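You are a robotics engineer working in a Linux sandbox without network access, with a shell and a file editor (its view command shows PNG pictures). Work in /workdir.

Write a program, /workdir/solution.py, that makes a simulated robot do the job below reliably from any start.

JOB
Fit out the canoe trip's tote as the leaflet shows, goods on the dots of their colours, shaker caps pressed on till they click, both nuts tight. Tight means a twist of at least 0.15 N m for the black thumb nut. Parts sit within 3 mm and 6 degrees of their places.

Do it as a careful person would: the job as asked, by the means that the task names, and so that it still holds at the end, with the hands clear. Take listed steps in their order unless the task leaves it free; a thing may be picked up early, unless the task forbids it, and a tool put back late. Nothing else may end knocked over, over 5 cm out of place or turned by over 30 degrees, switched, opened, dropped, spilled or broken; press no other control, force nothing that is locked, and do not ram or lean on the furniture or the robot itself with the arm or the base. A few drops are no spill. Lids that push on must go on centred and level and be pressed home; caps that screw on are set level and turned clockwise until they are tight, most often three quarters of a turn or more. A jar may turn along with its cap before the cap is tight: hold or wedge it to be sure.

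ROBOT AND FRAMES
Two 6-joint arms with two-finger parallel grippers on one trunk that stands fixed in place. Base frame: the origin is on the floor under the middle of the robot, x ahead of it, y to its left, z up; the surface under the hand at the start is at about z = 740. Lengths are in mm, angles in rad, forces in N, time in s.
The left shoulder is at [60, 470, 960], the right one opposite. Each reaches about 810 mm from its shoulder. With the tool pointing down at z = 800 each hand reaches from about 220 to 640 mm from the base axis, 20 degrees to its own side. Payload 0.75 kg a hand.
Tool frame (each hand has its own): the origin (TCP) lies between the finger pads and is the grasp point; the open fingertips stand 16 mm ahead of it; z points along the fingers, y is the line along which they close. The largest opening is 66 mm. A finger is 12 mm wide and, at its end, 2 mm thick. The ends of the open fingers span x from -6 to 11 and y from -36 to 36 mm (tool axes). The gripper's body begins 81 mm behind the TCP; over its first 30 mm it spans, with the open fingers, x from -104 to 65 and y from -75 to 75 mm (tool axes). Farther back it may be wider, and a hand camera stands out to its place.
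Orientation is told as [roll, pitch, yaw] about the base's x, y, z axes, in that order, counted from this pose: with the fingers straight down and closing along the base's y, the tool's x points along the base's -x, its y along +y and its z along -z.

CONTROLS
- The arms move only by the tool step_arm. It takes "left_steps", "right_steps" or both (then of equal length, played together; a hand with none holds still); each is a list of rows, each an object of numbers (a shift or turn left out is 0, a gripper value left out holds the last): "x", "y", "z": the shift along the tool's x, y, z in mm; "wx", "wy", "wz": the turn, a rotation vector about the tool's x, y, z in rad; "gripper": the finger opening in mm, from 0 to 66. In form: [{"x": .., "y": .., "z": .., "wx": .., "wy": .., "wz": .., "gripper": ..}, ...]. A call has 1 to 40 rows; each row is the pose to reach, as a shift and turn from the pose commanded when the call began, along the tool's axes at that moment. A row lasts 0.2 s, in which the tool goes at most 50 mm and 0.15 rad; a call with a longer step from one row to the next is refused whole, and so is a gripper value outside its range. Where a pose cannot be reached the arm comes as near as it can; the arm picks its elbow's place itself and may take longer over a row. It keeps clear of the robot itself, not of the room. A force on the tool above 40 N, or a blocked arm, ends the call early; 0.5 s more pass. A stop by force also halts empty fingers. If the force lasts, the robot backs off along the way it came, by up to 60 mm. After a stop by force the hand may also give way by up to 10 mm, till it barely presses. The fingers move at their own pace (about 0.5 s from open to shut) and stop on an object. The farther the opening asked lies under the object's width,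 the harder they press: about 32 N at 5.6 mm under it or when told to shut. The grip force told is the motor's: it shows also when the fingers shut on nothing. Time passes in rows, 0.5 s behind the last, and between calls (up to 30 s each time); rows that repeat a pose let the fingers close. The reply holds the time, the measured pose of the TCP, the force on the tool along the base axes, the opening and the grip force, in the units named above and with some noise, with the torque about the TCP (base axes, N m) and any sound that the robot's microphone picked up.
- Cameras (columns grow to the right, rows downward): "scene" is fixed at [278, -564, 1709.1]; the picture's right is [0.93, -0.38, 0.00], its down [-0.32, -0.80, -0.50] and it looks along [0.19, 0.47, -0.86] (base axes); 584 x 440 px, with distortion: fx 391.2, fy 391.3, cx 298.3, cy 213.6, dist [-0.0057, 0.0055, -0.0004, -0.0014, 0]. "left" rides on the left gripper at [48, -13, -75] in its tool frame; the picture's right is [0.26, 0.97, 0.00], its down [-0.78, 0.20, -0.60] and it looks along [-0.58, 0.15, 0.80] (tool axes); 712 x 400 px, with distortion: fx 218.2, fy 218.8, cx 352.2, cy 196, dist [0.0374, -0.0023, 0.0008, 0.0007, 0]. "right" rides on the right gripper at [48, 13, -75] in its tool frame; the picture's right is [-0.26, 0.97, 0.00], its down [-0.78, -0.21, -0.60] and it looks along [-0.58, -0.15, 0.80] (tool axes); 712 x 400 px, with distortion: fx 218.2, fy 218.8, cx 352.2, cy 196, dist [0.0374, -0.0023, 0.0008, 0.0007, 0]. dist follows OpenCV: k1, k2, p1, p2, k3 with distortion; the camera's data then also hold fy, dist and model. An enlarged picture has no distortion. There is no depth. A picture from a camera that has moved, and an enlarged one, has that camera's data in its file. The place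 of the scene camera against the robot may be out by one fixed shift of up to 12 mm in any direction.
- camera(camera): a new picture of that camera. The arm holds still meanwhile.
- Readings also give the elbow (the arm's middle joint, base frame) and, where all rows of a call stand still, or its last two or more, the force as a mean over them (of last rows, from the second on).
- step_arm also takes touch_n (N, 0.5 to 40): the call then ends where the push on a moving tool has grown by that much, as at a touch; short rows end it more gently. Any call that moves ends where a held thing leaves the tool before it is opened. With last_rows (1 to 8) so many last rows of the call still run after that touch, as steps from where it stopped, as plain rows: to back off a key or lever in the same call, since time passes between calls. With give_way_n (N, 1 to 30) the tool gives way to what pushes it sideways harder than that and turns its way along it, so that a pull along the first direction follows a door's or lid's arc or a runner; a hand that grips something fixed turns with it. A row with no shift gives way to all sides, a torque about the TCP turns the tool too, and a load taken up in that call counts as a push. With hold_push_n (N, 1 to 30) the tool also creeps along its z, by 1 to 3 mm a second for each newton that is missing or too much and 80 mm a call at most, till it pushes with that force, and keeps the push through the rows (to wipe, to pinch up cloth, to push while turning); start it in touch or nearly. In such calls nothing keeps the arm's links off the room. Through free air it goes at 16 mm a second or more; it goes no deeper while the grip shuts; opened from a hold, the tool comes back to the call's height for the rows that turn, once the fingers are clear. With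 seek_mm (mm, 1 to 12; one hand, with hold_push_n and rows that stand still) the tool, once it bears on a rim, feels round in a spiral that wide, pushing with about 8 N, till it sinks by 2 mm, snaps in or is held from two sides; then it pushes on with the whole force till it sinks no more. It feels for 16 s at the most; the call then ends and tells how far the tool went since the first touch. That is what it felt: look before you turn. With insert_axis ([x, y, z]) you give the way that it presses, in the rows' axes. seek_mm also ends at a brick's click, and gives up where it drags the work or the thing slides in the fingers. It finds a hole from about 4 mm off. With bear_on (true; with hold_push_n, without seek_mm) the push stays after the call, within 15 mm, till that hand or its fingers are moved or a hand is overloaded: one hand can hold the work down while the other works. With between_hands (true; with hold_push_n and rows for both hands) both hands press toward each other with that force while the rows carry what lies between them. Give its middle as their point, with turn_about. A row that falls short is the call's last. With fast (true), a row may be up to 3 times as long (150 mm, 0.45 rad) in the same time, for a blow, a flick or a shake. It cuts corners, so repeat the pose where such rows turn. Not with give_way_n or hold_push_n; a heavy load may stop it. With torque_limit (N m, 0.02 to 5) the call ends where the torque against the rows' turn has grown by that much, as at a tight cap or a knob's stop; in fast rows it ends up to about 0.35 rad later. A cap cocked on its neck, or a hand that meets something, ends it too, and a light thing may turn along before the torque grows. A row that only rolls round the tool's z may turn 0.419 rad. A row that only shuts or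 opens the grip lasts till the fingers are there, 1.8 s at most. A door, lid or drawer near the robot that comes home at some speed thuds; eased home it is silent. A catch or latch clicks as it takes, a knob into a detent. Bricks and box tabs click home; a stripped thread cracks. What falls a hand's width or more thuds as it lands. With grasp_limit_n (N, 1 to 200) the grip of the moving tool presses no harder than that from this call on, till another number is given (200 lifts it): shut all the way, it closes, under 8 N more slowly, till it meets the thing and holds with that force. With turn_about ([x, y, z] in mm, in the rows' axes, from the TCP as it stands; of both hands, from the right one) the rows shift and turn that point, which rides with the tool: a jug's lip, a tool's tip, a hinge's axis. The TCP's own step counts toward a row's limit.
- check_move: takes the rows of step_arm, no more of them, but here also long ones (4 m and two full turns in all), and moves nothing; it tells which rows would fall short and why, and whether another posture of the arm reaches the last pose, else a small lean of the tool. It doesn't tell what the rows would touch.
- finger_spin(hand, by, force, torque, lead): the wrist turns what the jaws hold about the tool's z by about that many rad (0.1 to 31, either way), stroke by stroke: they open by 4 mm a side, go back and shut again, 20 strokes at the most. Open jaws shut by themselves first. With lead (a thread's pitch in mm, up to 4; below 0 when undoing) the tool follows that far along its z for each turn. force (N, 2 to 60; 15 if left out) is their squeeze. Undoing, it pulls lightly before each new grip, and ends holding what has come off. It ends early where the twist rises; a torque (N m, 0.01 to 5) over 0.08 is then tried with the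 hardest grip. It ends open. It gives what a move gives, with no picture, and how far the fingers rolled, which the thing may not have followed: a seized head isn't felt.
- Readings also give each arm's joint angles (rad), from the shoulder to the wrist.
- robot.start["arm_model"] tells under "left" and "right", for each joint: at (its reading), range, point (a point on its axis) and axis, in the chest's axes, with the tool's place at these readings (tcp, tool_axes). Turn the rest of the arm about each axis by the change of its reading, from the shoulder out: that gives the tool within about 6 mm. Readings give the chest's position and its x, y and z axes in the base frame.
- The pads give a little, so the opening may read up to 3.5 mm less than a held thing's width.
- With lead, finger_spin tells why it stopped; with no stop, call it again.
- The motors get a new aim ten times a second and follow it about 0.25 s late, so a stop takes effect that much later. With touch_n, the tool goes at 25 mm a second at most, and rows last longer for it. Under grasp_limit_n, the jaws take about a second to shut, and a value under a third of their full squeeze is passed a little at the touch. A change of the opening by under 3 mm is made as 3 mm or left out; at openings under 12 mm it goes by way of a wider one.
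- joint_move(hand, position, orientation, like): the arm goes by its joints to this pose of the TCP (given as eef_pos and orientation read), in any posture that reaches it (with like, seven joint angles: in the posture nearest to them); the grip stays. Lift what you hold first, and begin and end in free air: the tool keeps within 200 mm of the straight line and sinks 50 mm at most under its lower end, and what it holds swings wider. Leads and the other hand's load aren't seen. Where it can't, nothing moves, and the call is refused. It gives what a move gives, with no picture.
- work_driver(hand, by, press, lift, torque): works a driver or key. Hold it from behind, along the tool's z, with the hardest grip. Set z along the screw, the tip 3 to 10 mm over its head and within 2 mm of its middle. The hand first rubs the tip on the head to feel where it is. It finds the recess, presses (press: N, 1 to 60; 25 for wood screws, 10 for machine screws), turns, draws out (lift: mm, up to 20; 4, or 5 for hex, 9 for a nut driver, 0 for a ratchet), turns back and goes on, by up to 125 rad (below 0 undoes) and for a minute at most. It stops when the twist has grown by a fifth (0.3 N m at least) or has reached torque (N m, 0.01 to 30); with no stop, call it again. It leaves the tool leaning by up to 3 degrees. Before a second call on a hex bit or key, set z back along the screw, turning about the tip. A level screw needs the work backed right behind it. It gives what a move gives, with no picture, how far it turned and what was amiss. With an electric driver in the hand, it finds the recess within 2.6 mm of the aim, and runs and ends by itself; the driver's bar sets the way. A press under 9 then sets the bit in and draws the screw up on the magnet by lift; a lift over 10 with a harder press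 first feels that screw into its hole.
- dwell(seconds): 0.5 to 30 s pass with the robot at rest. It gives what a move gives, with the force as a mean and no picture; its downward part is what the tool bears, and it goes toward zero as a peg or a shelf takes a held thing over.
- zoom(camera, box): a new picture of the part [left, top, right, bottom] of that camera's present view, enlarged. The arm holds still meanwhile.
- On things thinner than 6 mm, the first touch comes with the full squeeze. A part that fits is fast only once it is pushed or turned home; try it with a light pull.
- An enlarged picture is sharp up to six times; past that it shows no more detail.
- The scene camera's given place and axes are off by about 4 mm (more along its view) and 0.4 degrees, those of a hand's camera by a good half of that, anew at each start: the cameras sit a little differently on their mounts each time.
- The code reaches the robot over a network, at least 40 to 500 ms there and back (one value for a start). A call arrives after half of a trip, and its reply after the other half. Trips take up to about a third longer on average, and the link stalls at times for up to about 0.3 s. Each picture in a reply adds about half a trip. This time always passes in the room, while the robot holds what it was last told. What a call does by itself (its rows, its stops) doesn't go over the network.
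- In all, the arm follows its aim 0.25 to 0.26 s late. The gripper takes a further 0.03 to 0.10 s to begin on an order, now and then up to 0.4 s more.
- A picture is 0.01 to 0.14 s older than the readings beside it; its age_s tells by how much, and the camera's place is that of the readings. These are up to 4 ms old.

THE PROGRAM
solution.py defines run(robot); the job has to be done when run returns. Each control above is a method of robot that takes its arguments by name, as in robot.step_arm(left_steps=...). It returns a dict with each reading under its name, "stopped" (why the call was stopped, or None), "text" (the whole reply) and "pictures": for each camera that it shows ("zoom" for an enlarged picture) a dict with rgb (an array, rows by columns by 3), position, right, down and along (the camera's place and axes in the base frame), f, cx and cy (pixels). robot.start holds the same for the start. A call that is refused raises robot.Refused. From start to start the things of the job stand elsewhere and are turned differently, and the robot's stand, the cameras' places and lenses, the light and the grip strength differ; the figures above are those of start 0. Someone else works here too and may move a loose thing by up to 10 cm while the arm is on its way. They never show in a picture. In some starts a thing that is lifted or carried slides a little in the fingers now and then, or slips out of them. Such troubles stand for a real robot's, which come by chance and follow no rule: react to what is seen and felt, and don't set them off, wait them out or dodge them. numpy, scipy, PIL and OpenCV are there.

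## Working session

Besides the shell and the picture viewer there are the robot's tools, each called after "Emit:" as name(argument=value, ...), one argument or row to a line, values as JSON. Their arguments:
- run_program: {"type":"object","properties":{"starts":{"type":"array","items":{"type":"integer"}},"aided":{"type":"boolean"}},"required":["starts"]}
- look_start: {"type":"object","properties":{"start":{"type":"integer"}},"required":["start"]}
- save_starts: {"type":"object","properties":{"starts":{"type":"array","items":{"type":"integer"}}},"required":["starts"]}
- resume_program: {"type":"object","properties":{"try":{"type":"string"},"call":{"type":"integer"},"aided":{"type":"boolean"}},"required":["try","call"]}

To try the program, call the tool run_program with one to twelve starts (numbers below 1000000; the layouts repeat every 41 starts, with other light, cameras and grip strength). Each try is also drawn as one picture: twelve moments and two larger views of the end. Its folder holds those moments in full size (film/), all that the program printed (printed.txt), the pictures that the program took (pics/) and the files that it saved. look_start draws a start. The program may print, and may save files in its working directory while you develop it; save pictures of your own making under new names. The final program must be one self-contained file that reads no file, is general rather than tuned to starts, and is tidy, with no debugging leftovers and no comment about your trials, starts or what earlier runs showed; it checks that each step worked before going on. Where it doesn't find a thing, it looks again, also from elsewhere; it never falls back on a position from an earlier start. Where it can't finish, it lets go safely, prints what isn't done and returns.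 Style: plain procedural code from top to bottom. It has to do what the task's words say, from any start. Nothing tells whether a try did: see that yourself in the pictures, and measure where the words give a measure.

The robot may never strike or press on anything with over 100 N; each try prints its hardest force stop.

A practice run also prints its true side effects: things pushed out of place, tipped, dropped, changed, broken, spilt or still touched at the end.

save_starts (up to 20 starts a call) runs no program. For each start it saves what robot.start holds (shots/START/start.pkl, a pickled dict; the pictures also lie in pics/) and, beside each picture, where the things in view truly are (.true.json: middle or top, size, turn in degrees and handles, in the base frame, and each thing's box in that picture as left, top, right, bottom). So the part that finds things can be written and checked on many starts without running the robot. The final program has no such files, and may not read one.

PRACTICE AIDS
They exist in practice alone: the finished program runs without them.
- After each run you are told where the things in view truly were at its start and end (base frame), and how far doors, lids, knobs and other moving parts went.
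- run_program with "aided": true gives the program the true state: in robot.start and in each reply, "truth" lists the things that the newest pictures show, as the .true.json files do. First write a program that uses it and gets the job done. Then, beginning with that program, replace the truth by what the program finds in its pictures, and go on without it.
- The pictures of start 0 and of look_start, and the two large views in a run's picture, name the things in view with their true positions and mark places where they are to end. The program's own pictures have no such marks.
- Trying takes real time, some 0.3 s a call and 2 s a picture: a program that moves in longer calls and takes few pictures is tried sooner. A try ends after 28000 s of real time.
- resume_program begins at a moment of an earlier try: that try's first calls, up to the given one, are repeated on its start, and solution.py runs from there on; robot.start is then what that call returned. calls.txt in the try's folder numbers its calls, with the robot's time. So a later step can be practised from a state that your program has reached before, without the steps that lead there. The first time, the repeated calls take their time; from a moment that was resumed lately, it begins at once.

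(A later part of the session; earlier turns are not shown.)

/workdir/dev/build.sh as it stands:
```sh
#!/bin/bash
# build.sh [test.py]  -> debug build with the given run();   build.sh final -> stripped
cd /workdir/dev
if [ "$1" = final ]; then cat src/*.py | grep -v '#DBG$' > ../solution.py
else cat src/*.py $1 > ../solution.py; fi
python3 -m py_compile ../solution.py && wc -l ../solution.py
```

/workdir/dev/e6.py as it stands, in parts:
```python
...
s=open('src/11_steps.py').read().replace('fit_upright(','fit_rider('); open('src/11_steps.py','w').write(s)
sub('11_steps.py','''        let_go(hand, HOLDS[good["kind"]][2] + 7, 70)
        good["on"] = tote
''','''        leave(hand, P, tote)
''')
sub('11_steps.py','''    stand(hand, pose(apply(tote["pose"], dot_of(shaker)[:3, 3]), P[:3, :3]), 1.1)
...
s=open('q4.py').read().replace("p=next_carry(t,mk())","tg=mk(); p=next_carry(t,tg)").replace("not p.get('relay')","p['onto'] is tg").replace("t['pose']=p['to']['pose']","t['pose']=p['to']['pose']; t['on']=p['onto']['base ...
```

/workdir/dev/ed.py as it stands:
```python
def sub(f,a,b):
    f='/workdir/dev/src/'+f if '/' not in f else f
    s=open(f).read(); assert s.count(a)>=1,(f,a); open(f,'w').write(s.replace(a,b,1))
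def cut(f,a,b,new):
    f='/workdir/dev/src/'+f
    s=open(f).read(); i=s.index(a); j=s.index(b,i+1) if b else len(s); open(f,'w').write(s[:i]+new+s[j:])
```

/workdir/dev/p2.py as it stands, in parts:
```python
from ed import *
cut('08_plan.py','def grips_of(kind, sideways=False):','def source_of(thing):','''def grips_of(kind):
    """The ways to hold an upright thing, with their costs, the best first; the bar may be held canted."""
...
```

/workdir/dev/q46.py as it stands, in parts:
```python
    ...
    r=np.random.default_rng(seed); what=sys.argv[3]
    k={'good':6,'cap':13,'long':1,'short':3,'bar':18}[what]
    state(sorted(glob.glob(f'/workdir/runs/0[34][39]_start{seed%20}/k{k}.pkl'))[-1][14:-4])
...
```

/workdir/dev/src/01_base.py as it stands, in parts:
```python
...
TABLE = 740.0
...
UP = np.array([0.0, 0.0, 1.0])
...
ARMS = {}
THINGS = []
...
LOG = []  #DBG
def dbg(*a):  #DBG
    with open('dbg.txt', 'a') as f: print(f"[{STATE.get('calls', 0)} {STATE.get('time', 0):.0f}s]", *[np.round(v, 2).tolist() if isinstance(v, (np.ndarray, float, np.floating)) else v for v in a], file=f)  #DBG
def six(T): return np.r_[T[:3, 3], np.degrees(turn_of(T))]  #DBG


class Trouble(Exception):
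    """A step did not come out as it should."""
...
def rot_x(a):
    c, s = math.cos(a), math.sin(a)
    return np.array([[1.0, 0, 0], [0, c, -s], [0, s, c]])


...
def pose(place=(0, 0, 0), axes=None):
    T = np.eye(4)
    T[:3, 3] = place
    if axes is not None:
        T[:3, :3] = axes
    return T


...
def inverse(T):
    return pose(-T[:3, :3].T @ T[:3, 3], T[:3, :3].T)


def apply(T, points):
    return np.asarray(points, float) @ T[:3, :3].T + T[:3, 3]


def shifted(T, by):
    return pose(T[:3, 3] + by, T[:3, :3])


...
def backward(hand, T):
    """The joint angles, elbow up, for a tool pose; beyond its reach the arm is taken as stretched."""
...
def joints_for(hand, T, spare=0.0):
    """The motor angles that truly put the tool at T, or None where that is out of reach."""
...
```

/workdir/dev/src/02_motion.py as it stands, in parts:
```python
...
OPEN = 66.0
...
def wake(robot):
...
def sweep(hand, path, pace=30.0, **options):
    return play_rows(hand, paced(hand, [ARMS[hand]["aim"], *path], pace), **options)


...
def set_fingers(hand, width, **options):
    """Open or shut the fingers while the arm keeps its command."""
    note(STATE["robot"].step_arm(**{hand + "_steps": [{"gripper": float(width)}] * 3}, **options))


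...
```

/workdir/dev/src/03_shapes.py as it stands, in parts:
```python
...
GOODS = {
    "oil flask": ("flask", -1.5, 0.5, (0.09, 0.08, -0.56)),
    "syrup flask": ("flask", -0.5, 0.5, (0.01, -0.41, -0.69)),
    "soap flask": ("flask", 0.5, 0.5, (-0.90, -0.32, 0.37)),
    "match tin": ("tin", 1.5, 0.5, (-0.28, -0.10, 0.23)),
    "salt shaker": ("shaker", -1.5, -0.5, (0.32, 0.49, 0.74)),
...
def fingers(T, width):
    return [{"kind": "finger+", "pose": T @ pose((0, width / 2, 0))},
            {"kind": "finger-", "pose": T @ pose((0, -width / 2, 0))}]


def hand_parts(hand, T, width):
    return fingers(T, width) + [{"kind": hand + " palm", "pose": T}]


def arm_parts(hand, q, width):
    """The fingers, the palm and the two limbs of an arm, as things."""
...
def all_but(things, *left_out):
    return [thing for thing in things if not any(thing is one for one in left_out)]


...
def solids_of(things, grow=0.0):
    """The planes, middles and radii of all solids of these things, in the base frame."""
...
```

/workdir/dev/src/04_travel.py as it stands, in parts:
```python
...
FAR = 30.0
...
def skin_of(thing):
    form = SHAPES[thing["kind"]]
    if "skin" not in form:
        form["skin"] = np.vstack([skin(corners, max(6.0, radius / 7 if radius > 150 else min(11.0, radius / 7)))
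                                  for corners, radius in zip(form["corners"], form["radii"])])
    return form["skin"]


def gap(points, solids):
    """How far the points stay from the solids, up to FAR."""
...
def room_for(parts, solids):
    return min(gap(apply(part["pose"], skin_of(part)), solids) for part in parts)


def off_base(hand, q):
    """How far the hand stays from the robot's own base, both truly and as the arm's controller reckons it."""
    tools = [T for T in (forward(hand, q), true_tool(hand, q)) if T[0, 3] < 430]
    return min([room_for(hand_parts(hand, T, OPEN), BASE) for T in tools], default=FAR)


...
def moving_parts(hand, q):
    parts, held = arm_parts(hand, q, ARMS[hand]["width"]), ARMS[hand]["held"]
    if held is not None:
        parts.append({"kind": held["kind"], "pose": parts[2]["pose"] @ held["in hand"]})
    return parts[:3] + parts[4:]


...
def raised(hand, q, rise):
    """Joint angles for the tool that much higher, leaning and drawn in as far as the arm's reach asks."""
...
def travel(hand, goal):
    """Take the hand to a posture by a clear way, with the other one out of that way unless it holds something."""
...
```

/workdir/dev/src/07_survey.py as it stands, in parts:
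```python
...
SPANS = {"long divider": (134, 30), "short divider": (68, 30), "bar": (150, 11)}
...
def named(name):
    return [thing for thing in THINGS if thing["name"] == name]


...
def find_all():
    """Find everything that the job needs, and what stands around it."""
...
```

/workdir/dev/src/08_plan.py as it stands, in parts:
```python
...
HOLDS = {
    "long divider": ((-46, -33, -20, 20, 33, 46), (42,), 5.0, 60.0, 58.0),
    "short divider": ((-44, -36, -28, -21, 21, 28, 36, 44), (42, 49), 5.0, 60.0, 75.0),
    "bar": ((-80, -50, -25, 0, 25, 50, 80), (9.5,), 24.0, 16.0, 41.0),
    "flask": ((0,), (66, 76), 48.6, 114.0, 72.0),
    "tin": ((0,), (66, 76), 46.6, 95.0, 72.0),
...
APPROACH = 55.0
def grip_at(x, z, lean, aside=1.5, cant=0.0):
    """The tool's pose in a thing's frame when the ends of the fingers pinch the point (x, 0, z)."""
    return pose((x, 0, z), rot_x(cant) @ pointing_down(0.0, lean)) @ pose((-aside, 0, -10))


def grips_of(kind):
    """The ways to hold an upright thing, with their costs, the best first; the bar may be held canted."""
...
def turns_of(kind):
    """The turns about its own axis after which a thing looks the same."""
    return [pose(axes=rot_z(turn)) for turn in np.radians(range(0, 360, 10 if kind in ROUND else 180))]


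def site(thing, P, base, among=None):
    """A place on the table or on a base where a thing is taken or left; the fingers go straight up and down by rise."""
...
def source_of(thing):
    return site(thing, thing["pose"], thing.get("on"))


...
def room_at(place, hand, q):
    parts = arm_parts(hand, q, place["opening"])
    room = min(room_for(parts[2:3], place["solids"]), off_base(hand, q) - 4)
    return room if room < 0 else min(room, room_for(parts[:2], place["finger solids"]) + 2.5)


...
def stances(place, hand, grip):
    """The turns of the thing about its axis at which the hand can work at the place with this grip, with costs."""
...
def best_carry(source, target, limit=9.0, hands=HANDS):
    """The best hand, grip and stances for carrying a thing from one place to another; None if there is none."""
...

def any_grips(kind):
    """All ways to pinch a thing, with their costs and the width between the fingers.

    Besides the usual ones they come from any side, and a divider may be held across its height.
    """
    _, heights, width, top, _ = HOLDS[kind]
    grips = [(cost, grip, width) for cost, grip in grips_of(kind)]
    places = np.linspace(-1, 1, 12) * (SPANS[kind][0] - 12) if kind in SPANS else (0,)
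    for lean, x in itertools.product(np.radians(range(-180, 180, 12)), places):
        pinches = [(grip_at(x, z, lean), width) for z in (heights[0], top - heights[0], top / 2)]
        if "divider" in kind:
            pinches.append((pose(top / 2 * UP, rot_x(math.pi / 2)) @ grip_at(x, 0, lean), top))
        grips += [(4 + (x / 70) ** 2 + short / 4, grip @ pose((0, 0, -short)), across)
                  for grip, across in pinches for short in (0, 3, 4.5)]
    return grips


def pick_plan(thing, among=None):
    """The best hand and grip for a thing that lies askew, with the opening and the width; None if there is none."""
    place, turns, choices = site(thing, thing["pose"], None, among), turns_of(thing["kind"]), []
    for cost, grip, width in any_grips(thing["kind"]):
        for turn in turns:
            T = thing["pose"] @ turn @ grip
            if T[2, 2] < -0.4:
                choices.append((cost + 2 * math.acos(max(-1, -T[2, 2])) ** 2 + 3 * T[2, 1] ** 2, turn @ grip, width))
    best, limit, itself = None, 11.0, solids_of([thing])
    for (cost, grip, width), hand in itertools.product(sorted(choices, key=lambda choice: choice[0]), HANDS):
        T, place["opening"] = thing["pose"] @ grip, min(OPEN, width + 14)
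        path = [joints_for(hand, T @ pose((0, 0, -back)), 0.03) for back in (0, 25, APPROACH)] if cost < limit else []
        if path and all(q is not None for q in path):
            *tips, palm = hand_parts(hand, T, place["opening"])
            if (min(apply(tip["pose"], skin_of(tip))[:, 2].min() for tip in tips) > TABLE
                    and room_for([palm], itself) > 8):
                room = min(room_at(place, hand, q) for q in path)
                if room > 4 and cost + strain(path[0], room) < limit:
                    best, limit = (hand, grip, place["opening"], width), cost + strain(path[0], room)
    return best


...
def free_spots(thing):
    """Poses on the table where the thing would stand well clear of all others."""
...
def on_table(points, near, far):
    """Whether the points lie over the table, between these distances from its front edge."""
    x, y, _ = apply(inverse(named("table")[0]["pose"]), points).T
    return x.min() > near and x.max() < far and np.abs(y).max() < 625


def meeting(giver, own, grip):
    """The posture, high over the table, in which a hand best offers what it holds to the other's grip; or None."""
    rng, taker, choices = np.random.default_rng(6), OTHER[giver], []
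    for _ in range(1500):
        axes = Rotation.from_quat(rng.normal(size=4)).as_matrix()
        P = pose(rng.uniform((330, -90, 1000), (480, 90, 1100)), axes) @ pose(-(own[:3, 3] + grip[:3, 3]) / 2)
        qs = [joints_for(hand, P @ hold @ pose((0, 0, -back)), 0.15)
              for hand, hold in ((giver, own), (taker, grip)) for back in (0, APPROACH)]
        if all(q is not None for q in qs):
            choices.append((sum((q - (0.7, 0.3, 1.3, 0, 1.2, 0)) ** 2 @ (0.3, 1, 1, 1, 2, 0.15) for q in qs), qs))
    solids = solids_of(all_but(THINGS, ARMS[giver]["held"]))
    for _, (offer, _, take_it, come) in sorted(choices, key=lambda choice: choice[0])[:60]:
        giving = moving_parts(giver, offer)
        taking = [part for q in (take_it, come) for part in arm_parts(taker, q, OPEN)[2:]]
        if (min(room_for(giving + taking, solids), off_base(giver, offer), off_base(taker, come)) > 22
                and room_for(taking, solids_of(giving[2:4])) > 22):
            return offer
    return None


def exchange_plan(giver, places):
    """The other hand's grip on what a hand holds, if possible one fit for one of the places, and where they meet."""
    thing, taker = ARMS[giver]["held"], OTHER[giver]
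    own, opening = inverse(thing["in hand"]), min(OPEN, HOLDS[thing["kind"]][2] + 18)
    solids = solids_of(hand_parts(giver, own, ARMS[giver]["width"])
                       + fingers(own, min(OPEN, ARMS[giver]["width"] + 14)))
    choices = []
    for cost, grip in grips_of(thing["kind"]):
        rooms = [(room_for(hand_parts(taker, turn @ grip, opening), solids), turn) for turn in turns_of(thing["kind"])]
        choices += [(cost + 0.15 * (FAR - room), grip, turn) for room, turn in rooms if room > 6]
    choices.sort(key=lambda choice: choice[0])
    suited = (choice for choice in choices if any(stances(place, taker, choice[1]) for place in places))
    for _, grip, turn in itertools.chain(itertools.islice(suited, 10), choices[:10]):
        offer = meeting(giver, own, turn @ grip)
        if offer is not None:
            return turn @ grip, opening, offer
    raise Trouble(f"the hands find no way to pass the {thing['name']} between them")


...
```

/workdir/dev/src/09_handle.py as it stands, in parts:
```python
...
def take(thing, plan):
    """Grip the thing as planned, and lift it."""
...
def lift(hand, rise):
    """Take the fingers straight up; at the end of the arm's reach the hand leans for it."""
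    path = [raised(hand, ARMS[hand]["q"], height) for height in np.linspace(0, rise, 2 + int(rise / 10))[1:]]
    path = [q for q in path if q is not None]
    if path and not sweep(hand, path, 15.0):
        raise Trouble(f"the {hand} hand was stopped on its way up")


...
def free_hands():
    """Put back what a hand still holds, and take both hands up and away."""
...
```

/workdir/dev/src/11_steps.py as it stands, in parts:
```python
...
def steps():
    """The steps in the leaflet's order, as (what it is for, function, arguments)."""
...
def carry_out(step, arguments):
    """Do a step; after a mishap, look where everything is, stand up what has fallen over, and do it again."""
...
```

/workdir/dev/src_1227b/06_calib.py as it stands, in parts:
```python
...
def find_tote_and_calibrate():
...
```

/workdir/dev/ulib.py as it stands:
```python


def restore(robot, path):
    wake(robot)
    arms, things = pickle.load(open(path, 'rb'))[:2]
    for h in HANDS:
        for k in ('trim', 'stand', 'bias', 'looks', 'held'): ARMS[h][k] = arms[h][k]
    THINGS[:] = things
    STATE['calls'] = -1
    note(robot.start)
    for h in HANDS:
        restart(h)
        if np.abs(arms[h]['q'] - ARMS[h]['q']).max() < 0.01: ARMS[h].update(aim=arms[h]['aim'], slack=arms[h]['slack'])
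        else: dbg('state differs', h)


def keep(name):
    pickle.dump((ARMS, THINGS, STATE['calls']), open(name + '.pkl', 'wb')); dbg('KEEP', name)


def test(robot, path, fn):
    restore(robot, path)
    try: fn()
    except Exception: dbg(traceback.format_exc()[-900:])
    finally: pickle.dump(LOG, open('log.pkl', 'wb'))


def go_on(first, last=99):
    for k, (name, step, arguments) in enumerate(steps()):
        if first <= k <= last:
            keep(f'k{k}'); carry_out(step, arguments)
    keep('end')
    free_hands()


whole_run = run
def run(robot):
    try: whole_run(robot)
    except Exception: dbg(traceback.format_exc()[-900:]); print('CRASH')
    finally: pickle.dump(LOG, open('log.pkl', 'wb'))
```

```bash
cd /workdir/dev; cat > p3.py <<'E'
from ed import *
cut('08_plan.py','def any_grips(kind):','def pick_plan','''def any_grips(kind):
    """All ways to pinch a thing, with their costs and the width between the fingers.

    Besides the usual ones they come from any side; wooden things may be held across their height, by the fingertips.
    """
    _, heights, width, top, _ = HOLDS[kind]
    grips = [(cost, grip, width) for cost, grip in grips_of(kind)]
    places = np.linspace(-1, 1, 12) * (SPANS[kind][0] - 12) if kind in SPANS else (0,)
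    for lean, x in itertools.product(np.radians(range(-180, 180, 12)), places):
        cost = 4 + (x / 70) ** 2
        grips += [(cost + z / 40, grip_at(x, z, lean), width) for z in (top - heights[0], top / 2, heights[0])]
        for bite in (2.0, 5.0) if kind in SPANS else ():
            back = math.copysign(6.5 * abs(math.cos(lean)) + 7 * abs(math.sin(lean)) - bite, math.cos(lean))
            grips.append((cost + 3 / bite, pose(top / 2 * UP, rot_x(math.pi / 2)) @ grip_at(x, back, lean), top))
    return grips


''')
E
python3 p3.py; ./build.sh ulib.py; sed -i "s/'cap':13/'cap':6/; s/'bar':18/'bar':6/" q46.py
(timeout 560 python3 q46.py 0 8 short; timeout 200 python3 q46.py 0 5 cap; python3 q46.py 0 5 long;  python3 q46.py 0 3 bar) > o1.txt 2>&1 & (timeout 560 python3 q46.py 3 22 good) > o2.txt 2>&1; wait; cat o1.txt o2.txt | cut -c1-190
```

```text
2771 ../solution.py
short 0 [602. 472.] [-0.8  0.6] 7 ok [('left', 60, 0), 'H'] 2s
short 1 [303. 283.] [0.2 1. ] 5 ok [('left', 60, 0), 'H'] 2s
short 2 [589. 451.] [-0.2 -1. ] 20 ok [('left', 60, 24), 'H'] 5s
short 3 [704.  68.] [-0.2  1. ] 13 STILL [] 1s
short 4 [282. 555.] [0.8 0.6] 30 ok [('left', 60, 0), 'H'] 2s
short 5 [317. 455.] [ 0.3 -0.9] 14 ok [('left', 60, 0), 'H'] 2s
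short 6 [595. 174.] [ 0.2 -1. ] 22 ok [('left', 60, 12), 'H'] 2s
short 7 [357. 532.] [ 0.4 -0.9] 30 ok [('left', 60, 12), 'H'] 2s
cap 0 [ 396. -472.] [ 0. -0.] 30 ok [('right', 48, 12), 'H'] 4s
cap 1 [ 338. -153.] [ 0. -0.] 22 ok [('right', 48, 12), 'H'] 2s
cap 2 [ 399. -461.] [ 0. -0.] 29 ok [('right', 48, 0), 'H'] 1s
cap 3 [ 511. -587.] [ 0. -0.] 30 ok [('right', 48, 0), 'H'] 1s
cap 4 [ 279. -145.] [ 0. -0.] 30 ok [('right', 48, 0), 'H'] 2s
long 0 [573.   3.] [ 0.6 -0.8] 13 ok [('right', 60, 24), 'H'] 2s
long 1 [606. 172.] [-0.8  0.6] 10 no hand can reach the long divider['slot_in', 'fetch', 'pick_up', 'make_way'] [] 1s
long 2 [485. 488.] [-0.2  1. ] 10 ok [('left', 60, 0), 'H'] 1s
long 3 [624.  23.] [-0.2 -1. ] 10 ok [('left', 60, 24), 'H'] 3s
long 4 [336. 524.] [ 0.1 -1. ] 30 no hand can reach the long divider['slot_in', 'fetch', 'pick_up', 'make_way'] [] 1s
bar 0 [559. 461.] [-0.7 -0.7] 30 ok [('left', 16, 0), 'H'] 2s
bar 1 [498. 454.] [ 0.1 -1. ] 30 ok [('left', 16, 24), 'H'] 2s
bar 2 [283.  56.] [-1.   0.1] 30 ok [('right', 16, 0), 'H'] 2s
good 3 [ 475. -444.] [ 0.9 -0.4] 9 ok [('right', 48, 18), 'H'] 4s
good 4 [ 626. -193.] [-1.   0.2] 16 ok [('right', 47, 33)] 5s
good 5 [568. -15.] [1.  0.1] 6 ok ['aside', ('right', 49, 27), 'H'] 9s
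good 6 [ 560. -471.] [-0.3 -1. ] 8 ok [('right', 48, 54)] 0s
good 7 [ 297. -132.] [-1.  -0.3] 7 ok [('right', 47, 26)] 2s
good 8 [ 293. -277.] [ 0.2 -1. ] 10 ok [('right', 49, 42)] 1s
good 9 [ 596. -328.] [0.8 0.6] 14 ok [('right', 48, 21), 'H'] 3s
good 10 [632.  -5.] [ 0.5 -0.9] 4 ok ['aside', ('left', 47, 43), 'H'] 3s
good 11 [ 284. -200.] [0.8 0.6] 29 ok [('right', 49, 12), 'H'] 5s
good 12 [ 590. -498.] [1.  0.3] 30 ok [('right', 48, 6), 'H'] 2s
good 13 [ 488. -498.] [-0.8  0.5] 22 ok [('right', 47, 6), 'H'] 6s
good 14 [550. -70.] [ 1.  -0.2] 8 ok [('right', 49, 18), 'H'] 2s
good 15 [ 249. -157.] [-0.6 -0.8] 30 ok [('right', 48, 6), 'H'] 3s
good 16 [ 468. -242.] [-0.8 -0.6] 4 ok [('right', 47, 6), 'H'] 2s
good 17 [ 585. -403.] [0.9 0.4] 13 the hands find no way to pass the oil flask between them['put_back', 'bring_round', 'hand_over', 'exchange_plan'] [('right', 49, 6)] 7s
good 18 [ 501. -154.] [ 1.  -0.2] 16 ok [('right', 48, 6), 'H'] 1s
good 19 [ 558. -177.] [ 0.4 -0.9] 9 ok [('right', 47, 18)] 1s
good 20 [569. -12.] [-1. -0.] 26 ok [('right', 49, 43)] 1s
good 21 [ 558. -136.] [0.3 1. ] 10 ok [('right', 48, 6), 'H'] 1s
```

```bash
cd /workdir/dev; cat > q47.py <<'E'
import sys
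sys.argv=['',4,5,'long']; exec(open('q46.py').read())
place=site(t,t['pose'],None)
for cost,grip,w in any_grips(t['kind']):
    T=t['pose']@grip
    if w==60 and T[2,2]<-0.99:
        q=joints_for('left',T,0.03); tips=fingers(T,66)
        print(round(cost,1),T[:3,3].round(),q is not None and (q.round(1),round(room_at(dict(place,opening=66),'left',q),1)),min(apply(tip["pose"], skin_of(tip))[:, 2].min() for tip in tips).round(1)) if cost>5.4 and cost<6.2 else 0
sys.argv=['',17,18,'good']; exec(open('q46.py').read())
own=inverse(t['in hand']); print(six(own),own[:3,2])
solids = solids_of(hand_parts('right', own, 47)+ fingers(own, 61))
for cost,grip in grips_of('flask')[:14]:
    rooms=[(room_for(hand_parts('left', turn @ grip, 66), solids),k) for k,turn in enumerate(turns_of('flask'))]; r,k=max(rooms)
    print(round(cost,2),grip[:3,3].round(),round(r,1),k,meeting('right',own,turns_of('flask')[k]@grip) is not None)
E
python3 q47.py
```

```text
long 4 [336. 524.] [ 0.1 -1. ] 30 no hand can reach the long divider['slot_in', 'fetch', 'pick_up', 'make_way'] [] 0s
5.8 [258. 516. 754.] False 737.5
6.1 [280. 519. 757.] False 740.5
5.7 [302. 521. 757.] False 740.5
5.5 [324. 523. 757.] False 740.5
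5.5 [346. 525. 757.] False 740.5
5.7 [368. 527. 757.] False 740.5
6.1 [390. 529. 757.] False 740.5
5.8 [412. 531. 754.] False 737.5
good 17 [ 585. -403.] [0.9 0.4] 13 the hands find no way to pass the oil flask between them['put_back', 'bring_round', 'hand_over', 'exchange_plan'] [('right', 49, 6)] 7s
[-9.78946114e+00 -2.36413871e-07  5.05381221e+01 -4.17396192e-06
  9.59997736e+01 -1.70314880e-06] [ 9.94522308e-01  2.36451452e-08 -1.04524533e-01]
0.0 [ 1.  0. 76.] 15.7 27 False
0.03 [ 3.  0. 76.] 14.7 27 False
0.03 [ 0.  0. 76.] 13.5 27 False
0.1 [ 1.  0. 86.] 18.4 27 False
0.12 [ 4.  0. 75.] 11.8 9 False
0.12 [-1.  0. 76.] 13.6 28 False
0.13 [ 3.  0. 86.] 17.7 27 False
0.13 [ 0.  0. 86.] 17.3 27 False
0.22 [ 4.  0. 85.] 17.5 9 False
0.22 [-1.  0. 86.] 16.4 27 False
0.27 [ 5.  0. 75.] 12.2 10 False
0.27 [-2.  0. 76.] 12.8 28 False
0.37 [ 5.  0. 85.] 15.4 27 False
0.37 [-2.  0. 86.] 14.3 27 False
```

```bash
cd /workdir/dev; cat > q47.py <<'E'
import sys
sys.argv=['',4,5,'long']; exec(open('q46.py').read())
place=site(t,t['pose'],None)
for cost,grip,w in any_grips(t['kind']):
    T=t['pose']@turns_of(t['kind'])[1]@grip
    if w==60 and T[2,2]<-0.99:
        q=joints_for('left',T,0.03); tips=fingers(T,66)
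        print(round(cost,1),T[:3,3].round(),backward('left',T).round(2),q is not None and (round(room_at(dict(place,opening=66),'left',q),1)),min(apply(tip["pose"], skin_of(tip))[:, 2].min() for tip in tips).round(1)) if cost>5.9 and cost<7.2 else 0
print(ARMS['left']['trim'][:6].round(2))
sys.argv=['',17,18,'good']; exec(open('q46.py').read())
own=inverse(t['in hand']); grip=turns_of('flask')[27]@grips_of('flask')[0][1]
rng=np.random.default_rng(6); n=np.zeros(4); ch=[]
for _ in range(1500):
    axes = Rotation.from_quat(rng.normal(size=4)).as_matrix()
    P = pose(rng.uniform((330, -90, 1000), (480, 90, 1100)), axes) @ pose(-(own[:3, 3] + grip[:3, 3]) / 2)
    qs = [joints_for(hand, P @ hold @ pose((0, 0, -back)), 0.15) for hand, hold in (('right', own), ('left', grip)) for back in (0, APPROACH)]
    n+=[q is not None for q in qs]
    if all(q is not None for q in qs): ch.append(qs)
print(n,len(ch)); solids = solids_of(all_but(THINGS,t))
for offer,_,a,b in ch[:6]:
    giving = moving_parts('right', offer); taking = [part for q in (a,b) for part in arm_parts('left', q, OPEN)[2:]]
    print(room_for(giving + taking, solids), off_base('right', offer), off_base('left', b),room_for(taking, solids_of(giving[2:4])))
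E
python3 q47.py
```

```text
long 4 [336. 524.] [ 0.1 -1. ] 30 no hand can reach the long divider['slot_in', 'fetch', 'pick_up', 'make_way'] [] 0s
6.6 [434. 533. 754.] [-0.17  0.51  1.98 -0.    0.65  3.07] False 737.5
6.7 [412. 531. 757.] [-0.17  0.46  2.08 -0.    0.61  3.07] False 740.5
6.1 [390. 529. 757.] [-0.18  0.41  2.17 -0.    0.56  3.06] False 740.5
6.1 [280. 519. 757.] [-0.22  0.22  2.58 -0.    0.34  3.02] False 740.5
6.7 [258. 516. 757.] [-0.23  0.19  2.66 -0.    0.3   3.01] False 740.5
6.6 [236. 514. 754.] [-0.25  0.17  2.73 -0.    0.24  2.99] False 737.5
[-0.01  0.01 -0.    0.02  0.02 -0.04]
good 17 [ 585. -403.] [0.9 0.4] 13 the hands find no way to pass the oil flask between them['put_back', 'bring_round', 'hand_over', 'exchange_plan'] [('right', 49, 6)] 7s
[295. 290. 262. 255.] 41
30.0 30.0 30.0 18.4483642578125
30.0 30.0 30.0 18.448455810546875
30.0 30.0 30.0 18.44921875
30.0 30.0 30.0 18.4471435546875
30.0 30.0 30.0 18.4495849609375
30.0 30.0 30.0 18.4483642578125
```

```bash
cd /workdir/dev; cat > p4.py <<'E'
from ed import *
cut('08_plan.py','''        for bite in (2.0, 5.0) if kind in SPANS''','''    return grips


def pick_plan''','''        for bite, face in itertools.product((2.0, 5.0), (-1, 1)) if kind in SPANS and abs(lean) < 1 else ():
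            across = grip_at(x, 6.5 * math.cos(lean) + 7 * abs(math.sin(lean)) - bite, lean)
            grips.append((cost + 3 / bite, pose(top / 2 * UP, rot_x(face * math.pi / 2)) @ across, top))
''')
sub('08_plan.py','''and room_for(taking, solids_of(giving[2:4])) > 22):''','''and room_for(taking, solids_of(giving[2:4])) > 10):''')
sub('08_plan.py','''        rooms = [(room_for(hand_parts(taker, turn @ grip, opening), solids), turn) for turn in turns_of(thing["kind"])]
        choices += [(cost + 0.15 * (FAR - room), grip, turn) for room, turn in rooms if room > 6]
''','''        for turn in turns_of(thing["kind"]):
            *tips, palm = hand_parts(taker, turn @ grip, opening)
            room = min(room_for(tips, solids) + 6, room_for([palm], solids))
            if room > 12:
                choices.append((cost + 0.15 * (FAR - room), grip, turn))
''')
E
python3 p4.py; ./build.sh ulib.py
(python3 q46.py 0 12 long;  python3 q46.py 0 3 cap) > o1.txt 2>&1 & (timeout 560 python3 q46.py 17 60 good) > o2.txt 2>&1; wait; cat o1.txt o2.txt | grep -v " ok " | cut -c1-190; grep -c " ok " o1.txt o2.txt; grep -c "'H', 'H'" o1.txt o2.txt; grep -c "'H'" o2.txt
```

```text
2774 ../solution.py
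long 1 [606. 172.] [-0.8  0.6] 10 no hand can reach the long divider['slot_in', 'fetch', 'pick_up', 'make_way'] [] 1s
long 9 [602. 170.] [ 1.  -0.3] 11 no hand can reach the long divider['slot_in', 'fetch', 'pick_up', 'make_way'] [] 1s
good 29 [643.  17.] [0.7 0.7] 30 no hand can reach the oil flask['<module>', 'set_right', 'pick_up', 'make_way'] [] 1s
o1.txt:13
o2.txt:42
o1.txt:0
o2.txt:0
18
```

```bash
cd /workdir/dev; cat > u61.py <<'E'


def drop(thing, rng, elsewhere=False):
    src = source_of(thing)
    plan = best_carry(src, src, 2.5)
    if plan is None: return dbg('no drop', thing['name'])
    take(thing, plan)
    hand = plan['hand']
    q = raised(hand, ARMS[hand]['q'], max(10.0, TABLE + rng.uniform(80, 150) - thing['pose'][2, 3]))
    if elsewhere:
        spots = [P for P in free_spots(thing) if on_table(apply(P, skin_of(thing)), 60, 430)]
        spots.sort(key=lambda P: -gap(apply(P, skin_of(thing) * (1, 14, 1)), solids_of(all_but(THINGS, thing, *named('table')))) + rng.random())
        for P in spots:
            st = stances(site(thing, shifted(P, 25 * UP) @ pose(axes=rot_x(0.3)), None), hand, inverse(thing['in hand']))
            if st: travel(hand, min(st, key=lambda s: s['cost'])['q']); q = ARMS[hand]['q']; break
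    sweep(hand, [q], 25.0)
    if not elsewhere: sweep(hand, [ARMS[hand]['q'] + rng.normal(size=6) * (0, 0, 0, 0.12, 0.12, 0.07)], 25.0)
    set_fingers(hand, OPEN)
    dbg('DROP', thing['name'], six(thing['pose']))
    ARMS[hand]['held'] = None
    thing['askew'] = True
    lift(hand, 40)


def forced(step, *arguments):
    first = [1]
    def once():
        if first: first.pop(); raise Trouble('forced')
        step(*arguments)
    carry_out(once, ())


def run(robot):
    wake(robot)
    rng = np.random.default_rng(int(abs(robot.start['left_eef_pos'][0]) * 10))
    try:
        find_tote_and_calibrate(); find_all(); carry_out(arrange, ())
        n = rng.integers(3)
        for name, step, a in steps()[1:1 + n]: carry_out(step, a)
        first = named('long divider')[0] if n < 1 else next(t for t in named('short divider') if t['on']['kind'] == 'rack')
        good = min((named(n)[0] for n in GOODS), key=lambda t: np.linalg.norm(t['pose'][:2, 3] - (400, -300)))
        near = lambda ts: sorted(ts, key=lambda t: np.linalg.norm(t['pose'][:2, 3] - (400, -300)))
        for t in [good] + near(named('cap'))[:2] + named('nut')[:1]: drop(t, rng)
        drop(first, rng, rng.random() < 0.5)
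        keep('dropped')
        forced(steps()[1 + n][1], *steps()[1 + n][2])
        keep('end'); free_hands()
    except Exception: dbg(traceback.format_exc()[-900:])
    finally: pickle.dump(LOG, open('log.pkl', 'wb'))
E
./build.sh "ulib.py u61.py"; cat d.sh
```

```text
2823 ../solution.py
#!/bin/bash
# d.sh run [extra grep -v pattern]
grep -v -E "${2:-XXXX}" /workdir/runs/$1/dbg.txt | sed -E 's/\[\[([0-9.]+, [0-9.]+)\](, \[[0-9., ]+\])*\]/[\1]/; s/ sd .*//; s/np.float32//; s/ +/ /g' | cut -c1-${W:-170}
```

Emit:
run_program(
  starts=[124,126,129,133],
)

```text
start 124: the program ran to its end; ended at 462 s after 233 calls; force stops 0; side effects: tb oil is still touched; picture: runs/055_start124/film.png
truly, at the start (base frame, mm): plywood tote middle [462.0, 4.0, 828.0], turned 88.0 degrees; long divider middle [470.0, 220.0, 778.0], turned 0.0 degrees; short divider middle [470.0, 260.0, 778.0], turned 0.0 degrees; short divider middle [470.0, 300.0, 778.0], turned 0.0 degrees; short divider middle [470.0, 340.0, 778.0], turned 0.0 degrees; salt shaker middle [492.0, -354.0, 782.0], turned -122.0 degrees; pepper shaker middle [610.0, -312.0, 782.0], turned 97.0 degrees; cinnamon shaker middle [346.0, -447.0, 782.0], turned 64.0 degrees; chili shaker middle [615.0, -81.0, 782.0], turned 133.0 degrees; oil flask middle [449.0, -224.0, 797.0], turned 171.0 degrees; syrup flask middle [718.0, -322.0, 797.0], turned -170.0 degrees; soap flask middle [315.0, -357.0, 797.0], turned 73.0 degrees; match tin middle [583.0, -483.0, 787.0], turned -84.0 degrees; carrying bar middle [339.0, 25.0, 748.0], turned -95.0 degrees; shaker cap middle [324.0, -185.0, 747.0], turned -51.0 degrees; shaker cap middle [448.0, -525.0, 747.0], turned 69.0 degrees
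truly, at the end (base frame, mm): plywood tote middle [374.0, 31.0, 828.0], turned 91.0 degrees; long divider middle [374.0, 32.0, 779.0], turned -89.0 degrees; short divider middle [470.0, 260.0, 778.0], turned 0.0 degrees; short divider middle [470.0, 300.0, 778.0], turned 0.0 degrees; short divider middle [470.0, 340.0, 778.0], turned 0.0 degrees; salt shaker middle [500.0, -366.0, 782.0], turned -114.0 degrees; pepper shaker middle [610.0, -312.0, 782.0], turned 97.0 degrees; cinnamon shaker middle [346.0, -447.0, 782.0], turned 64.0 degrees; chili shaker middle [615.0, -81.0, 782.0], turned 133.0 degrees; oil flask middle [435.0, -330.0, 764.0], turned 178.0 degrees; syrup flask middle [718.0, -322.0, 797.0], turned -170.0 degrees; soap flask middle [315.0, -357.0, 797.0], turned 73.0 degrees; match tin middle [583.0, -483.0, 787.0], turned -84.0 degrees; carrying bar middle [526.0, 400.0, 748.0], turned 0.0 degrees; shaker cap middle [324.0, -185.0, 747.0], turned -51.0 degrees; shaker cap middle [448.0, -525.0, 747.0], turned 69.0 degrees
Mishap: the bar isn't where it was.

start 126: the program ran to its end; ended at 394 s after 209 calls; force stops 0; side effects: none; picture: runs/055_start126/film.png
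truly, at the start (base frame, mm): plywood tote middle [558.0, 4.0, 828.0], turned 127.0 degrees; long divider middle [520.0, 220.0, 778.0], turned 0.0 degrees; short divider middle [520.0, 260.0, 778.0], turned 0.0 degrees; short divider middle [520.0, 300.0, 778.0], turned 0.0 degrees; short divider middle [520.0, 340.0, 778.0], turned 0.0 degrees; salt shaker middle [463.0, -284.0, 782.0], turned 36.0 degrees; pepper shaker middle [343.0, -392.0, 782.0], turned 90.0 degrees; cinnamon shaker middle [733.0, -302.0, 782.0], turned -19.0 degrees; chili shaker middle [515.0, -391.0, 782.0], turned -60.0 degrees; oil flask middle [585.0, -243.0, 797.0], turned -46.0 degrees; syrup flask middle [702.0, -227.0, 797.0], turned -82.0 degrees; soap flask middle [642.0, -502.0, 797.0], turned -71.0 degrees; match tin middle [614.0, -363.0, 787.0], turned -71.0 degrees; carrying bar middle [360.0, 8.0, 748.0], turned -96.0 degrees; shaker cap middle [360.0, -213.0, 747.0], turned -82.0 degrees; shaker cap middle [361.0, -297.0, 747.0], turned 146.0 degrees
truly, at the end (base frame, mm): plywood tote middle [399.0, 7.0, 828.0], turned 89.0 degrees; long divider middle [399.0, 7.0, 779.0], turned -91.0 degrees; short divider middle [398.0, -60.0, 779.0], turned -1.0 degrees; short divider middle [520.0, 300.0, 778.0], turned 0.0 degrees; short divider middle [520.0, 340.0, 778.0], turned 0.0 degrees; salt shaker middle [385.0, -232.0, 764.0], turned -89.0 degrees; pepper shaker middle [343.0, -392.0, 782.0], turned 90.0 degrees; cinnamon shaker middle [733.0, -302.0, 782.0], turned -19.0 degrees; chili shaker middle [515.0, -391.0, 782.0], turned -60.0 degrees; oil flask middle [585.0, -243.0, 797.0], turned -46.0 degrees; syrup flask middle [702.0, -227.0, 797.0], turned -82.0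 degrees; soap flask middle [642.0, -502.0, 797.0], turned -71.0 degrees; match tin middle [614.0, -363.0, 787.0], turned -71.0 degrees; carrying bar middle [530.0, 426.0, 748.0], turned 0.0 degrees; shaker cap middle [358.0, -173.0, 747.0], turned -78.0 degrees; shaker cap middle [342.0, -318.0, 747.0], turned 139.0 degrees

start 129: the program ran to its end; ended at 1647 s after 835 calls; force stops 0; side effects: none; picture: runs/055_start129/film.png
truly, at the start (base frame, mm): plywood tote middle [596.0, 81.0, 828.0], turned 107.0 degrees; long divider middle [520.0, 270.0, 778.0], turned 0.0 degrees; short divider middle [520.0, 310.0, 778.0], turned 0.0 degrees; short divider middle [520.0, 350.0, 778.0], turned 0.0 degrees; short divider middle [520.0, 390.0, 778.0], turned 0.0 degrees; salt shaker middle [435.0, -425.0, 782.0], turned 92.0 degrees; pepper shaker middle [557.0, -151.0, 782.0], turned 124.0 degrees; cinnamon shaker middle [637.0, -239.0, 782.0], turned -7.0 degrees; chili shaker middle [371.0, -177.0, 782.0], turned -88.0 degrees; oil flask middle [527.0, -250.0, 797.0], turned -38.0 degrees; syrup flask middle [714.0, -308.0, 797.0], turned 59.0 degrees; soap flask middle [716.0, -147.0, 797.0], turned -166.0 degrees; match tin middle [662.0, -443.0, 787.0], turned 136.0 degrees; carrying bar middle [386.0, 29.0, 748.0], turned 102.0 degrees; shaker cap middle [461.0, -332.0, 747.0], turned 64.0 degrees; shaker cap middle [368.0, -310.0, 747.0], turned 98.0 degrees
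truly, at the end (base frame, mm): plywood tote middle [404.0, 59.0, 828.0], turned 92.0 degrees; long divider middle [520.0, 239.0, 756.0], turned -1.0 degrees; short divider middle [520.0, 310.0, 778.0], turned 0.0 degrees; short divider middle [520.0, 350.0, 778.0], turned 0.0 degrees; short divider middle [520.0, 390.0, 778.0], turned 0.0 degrees; salt shaker middle [435.0, -425.0, 782.0], turned 92.0 degrees; pepper shaker middle [557.0, -151.0, 782.0], turned 124.0 degrees; cinnamon shaker middle [637.0, -239.0, 782.0], turned -7.0 degrees; chili shaker middle [359.0, -119.0, 786.0], turned -90.0 degrees; oil flask middle [527.0, -250.0, 797.0], turned -38.0 degrees; syrup flask middle [714.0, -308.0, 797.0], turned 59.0 degrees; soap flask middle [716.0, -147.0, 797.0], turned -166.0 degrees; match tin middle [662.0, -443.0, 787.0], turned 136.0 degrees; carrying bar middle [531.0, 500.0, 748.0], turned 180.0 degrees; shaker cap middle [531.0, 150.0, 747.0], turned 151.0 degrees; shaker cap middle [361.0, -261.0, 747.0], turned 93.0 degrees
Mishap: the left hand was stopped on its way.
Mishap: forced.
Mishap: not to be found: chili shaker.
Mishap: not to be found: chili shaker.
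Mishap: the chili shaker isn't where it was.
Mishap: the chili shaker isn't where it was.
Mishap: not to be found: chili shaker.

start 133: the program ran to its end; ended at 1361 s after 845 calls; force stops 0; side effects: none; picture: runs/055_start133/film.png
truly, at the start (base frame, mm): plywood tote middle [407.0, 44.0, 828.0], turned 93.0 degrees; long divider middle [420.0, 270.0, 778.0], turned 0.0 degrees; short divider middle [420.0, 310.0, 778.0], turned 0.0 degrees; short divider middle [420.0, 350.0, 778.0], turned 0.0 degrees; short divider middle [420.0, 390.0, 778.0], turned 0.0 degrees; salt shaker middle [468.0, -201.0, 782.0], turned -69.0 degrees; pepper shaker middle [547.0, 131.0, 782.0], turned -178.0 degrees; cinnamon shaker middle [332.0, -448.0, 782.0], turned 145.0 degrees; chili shaker middle [255.0, -427.0, 782.0], turned 101.0 degrees; oil flask middle [267.0, -327.0, 797.0], turned -137.0 degrees; syrup flask middle [556.0, -126.0, 797.0], turned -16.0 degrees; soap flask middle [546.0, -438.0, 797.0], turned 75.0 degrees; match tin middle [478.0, -360.0, 787.0], turned 129.0 degrees; carrying bar middle [269.0, 37.0, 748.0], turned -89.0 degrees; shaker cap middle [357.0, -162.0, 747.0], turned -109.0 degrees; shaker cap middle [265.0, -202.0, 747.0], turned -174.0 degrees
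truly, at the end (base frame, mm): plywood tote middle [321.0, 69.0, 828.0], turned 90.0 degrees; long divider middle [322.0, 69.0, 779.0], turned -90.0 degrees; short divider middle [546.0, 511.0, 742.0], turned 31.0 degrees; short divider middle [420.0, 350.0, 778.0], turned 0.0 degrees; short divider middle [420.0, 390.0, 778.0], turned 0.0 degrees; salt shaker middle [468.0, -201.0, 782.0], turned -69.0 degrees; pepper shaker middle [547.0, 131.0, 782.0], turned -178.0 degrees; cinnamon shaker middle [332.0, -448.0, 782.0], turned 145.0 degrees; chili shaker middle [255.0, -427.0, 782.0], turned 101.0 degrees; oil flask middle [267.0, -327.0, 797.0], turned -137.0 degrees; syrup flask middle [556.0, -126.0, 797.0], turned -16.0 degrees; soap flask middle [546.0, -438.0, 797.0], turned 75.0 degrees; match tin middle [519.0, -251.0, 764.0], turned 158.0 degrees; carrying bar middle [380.0, -252.0, 748.0], turned -120.0 degrees; shaker cap middle [321.0, -137.0, 764.0], turned -104.0 degrees; shaker cap middle [281.0, -224.0, 747.0], turned -100.0 degrees
Mishap: forced.
Mishap: not to be found: match tin, cap.
Mishap: not to be found: cap.
Mishap: not to be found: cap.
Mishap: not to be found: cap.
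Mishap: not to be found: cap.
```

```bash
cd /workdir/dev; for s in 124 126; do echo == $s; ./d.sh 055_start$s | tail -12; done; echo == 129; ./d.sh 055_start129 | sed -n '/DROP/,$p' | grep -vE "settle|search |gripped|either way| fit " | head -30;  echo == 133; ./d.sh 055_start133 | sed -n '/DROP/,$p' | grep -vE "settle|gripped| fit " | head -30
```

```text
== 124
 grasp(thing, hand, plan["grip"], place["opening"], place["rise"], HOLDS[thing["kind"]][2])
 ~~~~~^^^^^^^^^^^^^^^^^^^^^^^^^^^^^^^^^^^^^^^^^^^^^^^^^^^^^^^^^^^^^^^^^^^^^^^^^^^^^^^^^^^^^
 File "solution.py", line 1974, in grasp
 look_before_grasp(thing, hand)
 ~~~~~~~~~~~~~~~~~^^^^^^^^^^^^^
 File "solution.py", line 1962, in look_before_grasp
 fit_standing(views, thing.get("on") or thing)
 ~~~~~~~~~~~~^^^^^^^^^^^^^^^^^^^^^^^^^^^^^^^^^
 File "solution.py", line 1864, in fit_standing
 raise Trouble(f"the {thing['name']} isn't where it was")
<run_path>.Trouble: the cap isn't where it was

== 126
 grasp(thing, hand, plan["grip"], place["opening"], place["rise"], HOLDS[thing["kind"]][2])
 ~~~~~^^^^^^^^^^^^^^^^^^^^^^^^^^^^^^^^^^^^^^^^^^^^^^^^^^^^^^^^^^^^^^^^^^^^^^^^^^^^^^^^^^^^^
 File "solution.py", line 1974, in grasp
 look_before_grasp(thing, hand)
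 ~~~~~~~~~~~~~~~~~^^^^^^^^^^^^^
 File "solution.py", line 1962, in look_before_grasp
 fit_standing(views, thing.get("on") or thing)
 ~~~~~~~~~~~~^^^^^^^^^^^^^^^^^^^^^^^^^^^^^^^^^
 File "solution.py", line 1864, in fit_standing
 raise Trouble(f"the {thing['name']} isn't where it was")
<run_path>.Trouble: the cap isn't where it was

== 129
[187 393s] DROP chili shaker [369.79, -161.14, 844.89, 4.99, -1.59, 42.77]
[198 412s] DROP cap [357.46, -306.35, 857.92, 3.3, 1.64, 16.47]
[208 428s] DROP cap [451.52, -360.06, 848.62, -5.47, 2.26, 20.26]
[220 449s] DROP nut [389.15, 424.9, 868.5, 8.08, -1.42, -36.1]
[223 453s] rider long divider 0.86 [0.07, -0.04, 0.09]
[232 468s] DROP long divider [540.91, 212.55, 889.15, -10.65, -3.16, 3.61]
[233 470s] KEEP dropped
[233 470s] TROUBLE forced ['carry_out', 'once']
[233 470s] KEEP trouble232
[276 526s] askew long divider [(np.float64(0.81), [527.0, 231.0, 756.0]), (np.float64(0.79), [527.0, 231.0, 755.0]), (np.float64(0.79), [527.0, 231.0, 755.0]), (np.float6
[360 692s] TROUBLE not to be found: chili shaker ['carry_out', 'find_again', 'survey']
[360 692s] KEEP trouble359
[402 776s] askew long divider [(np.float64(0.79), [527.0, 231.0, 755.0]), (np.float64(0.77), [528.0, 231.0, 755.0]), (np.float64(0.75), [528.0, 231.0, 754.0]), (np.float6
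[486 942s] TROUBLE not to be found: chili shaker ['carry_out', 'find_again', 'survey']
[486 942s] KEEP trouble485
[528 1026s] askew long divider [(np.float64(0.79), [527.0, 231.0, 756.0]), (np.float64(0.77), [528.0, 231.0, 755.0]), (np.float64(0.77), [528.0, 231.0, 755.0]), (np.float
[572 1142s] closely cap 0.699999988079071 166 [360.03, -267.72, 739.77, -0.3, -0.03, 20.14]
[572 1142s] closely cap 0.44999998807907104 197 [359.7, -267.6, 751.84, 176.94, 31.43, 0.92]
[574 1144s] closely cap 0.6000000238418579 166 [455.51, -342.88, 741.56, 2.95, 3.3, 20.14]
[574 1144s] closely cap 0.7599999904632568 197 [455.54, -342.99, 752.11, -176.05, -31.27, -0.46]
[574 1144s] pick up cap right [1.3, 0.75, -6.0, -0.0, -0.0, -150.0] 47.6 [457.01, -343.38, 758.11, -15.46, -179.3, -1.94]
[583 1158s] held cap [0.53, 311.0] 0.0 slid [-0.08, 0.15, -0.7, 0.28, 0.7, 0.0] base [-0.08, 0.15, -0.7, 0.28, 0.7, 0.0]
[583 1158s] held cap [0.53, 311.0] 0.0 slid [-0.07, 0.15, -0.71, 0.41, 0.77, 0.0] base [0.01, -0.0, -0.01, 0.13, 0.07, -0.0]
[583 1158s] hand over right cap [0.87, 0.67, -3.75, -0.43, -0.27, -149.98] [0.75, -1.3, 20.0, 90.0, 155.88, -0.0] [0.51, 0.87, 1.22, 2.02, 1.88, -0.66]
[585 1170s] held cap [0.66, 316.0] 0.0 slid [-0.27, -0.23, 0.72, 0.49, -0.64, -0.0] base [-0.27, -0.23, 0.72, 0.49, -0.64, -0.0]
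[595 1190s] held cap [0.85, 221.0] 0.0 slid [0.38, 0.05, 0.15, -0.03, 0.24, 0.01] base [0.38, 0.05, 0.15, -0.03, 0.24, 0.01]
[597 1197s] held cap [0.81, 221.0] 0.0 slid [-0.01, 0.01, 0.04, 0.03, -0.05, 0.0] base [-0.01, 0.01, 0.04, 0.03, -0.05, 0.0]
[600 1203s] lower -3 [0.07, -1.07, -0.59, -0.22, -0.17, 0.03] [-2.1, 2.4, 4.6]
[604 1211s] closely nut 0.7699999809265137 157 [413.4, 560.12, 739.69, -0.43, -0.81, -36.08]
[604 1211s] closely nut 0.7200000286102295 122 [413.68, 559.75, 754.54, -171.02, 55.71, 1.79]
== 133
[167 321s] DROP match tin [490.87, -321.05, 869.75, 8.17, -3.57, 4.98]
[177 338s] DROP cap [328.42, -151.95, 843.81, 5.68, 5.04, 44.04]
[187 359s] DROP cap [248.65, -188.12, 832.77, 6.0, 0.31, 74.37]
[201 382s] DROP nut [302.72, 280.35, 825.82, -7.12, -3.44, -30.86]
[204 387s] rider short divider 0.79 [0.27, -0.13, 0.09]
[212 404s] DROP short divider [528.99, 543.58, 759.0, 15.99, 4.7, 30.01]
[213 405s] KEEP dropped
[213 405s] TROUBLE forced ['carry_out', 'once']
[213 405s] KEEP trouble212
[257 459s] search bar 0.0 [0.6700000166893005]
[257 459s] search flask 0.0 [0.699999988079071, 0.6299999952316284, 0.5899999737739563]
[257 459s] search shaker 0.0 [0.61, 0.69, 0.67, 0.62]
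[257 459s] search tin 0.0 []
[257 459s] search tin 9.0 []
[257 459s] search cap 0.0 [0.67, 0.68, 0.56]
[257 459s] search nut 0.0 [0.6499999761581421, 0.6399999856948853]
[257 459s] either way match tin 0.3 other 0.23 [531.11, 492.21] [0.82, 0.57] 0.56
[257 459s] either way match tin 0.35 other 0.34 [188.29, -79.04] [-0.0, -1.0] 0.27
[257 459s] either way match tin 0.4 other 0.26 [521.36, -268.78] [-0.12, 0.99] 0.16
[257 459s] either way match tin 0.38 other 0.35 [187.29, -455.29] [0.03, -1.0] 1.13
[257 459s] either way match tin 0.33 other 0.27 [197.23, -260.31] [0.0, -1.0] 1.11
[257 459s] either way match tin 0.34 other 0.28 [197.23, -260.32] [0.0, -1.0] 1.11
[257 459s] either way match tin 0.3 other 0.26 [530.67, 492.73] [0.85, 0.52] 0.59
[257 459s] askew short divider [(np.float64(0.91), [545.0, 511.0, 742.0]), (np.float64(0.91), [545.0, 511.0, 743.0]), (np.float64(0.91), [545.0, 511.0, 742.0]), (np.float
[257 459s] search tin 0.0 []
[257 459s] search tin 9.0 []
[257 459s] search cap 0.0 []
[257 459s] either way match tin 0.3 other 0.25 [530.65, 492.5] [0.83, 0.55] 0.59
[257 459s] either way match tin 0.35 other 0.34 [188.29, -79.04] [-0.0, -1.0] 0.27
[257 459s] either way match tin 0.4 other 0.26 [521.36, -268.78] [-0.12, 0.99] 0.16
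```

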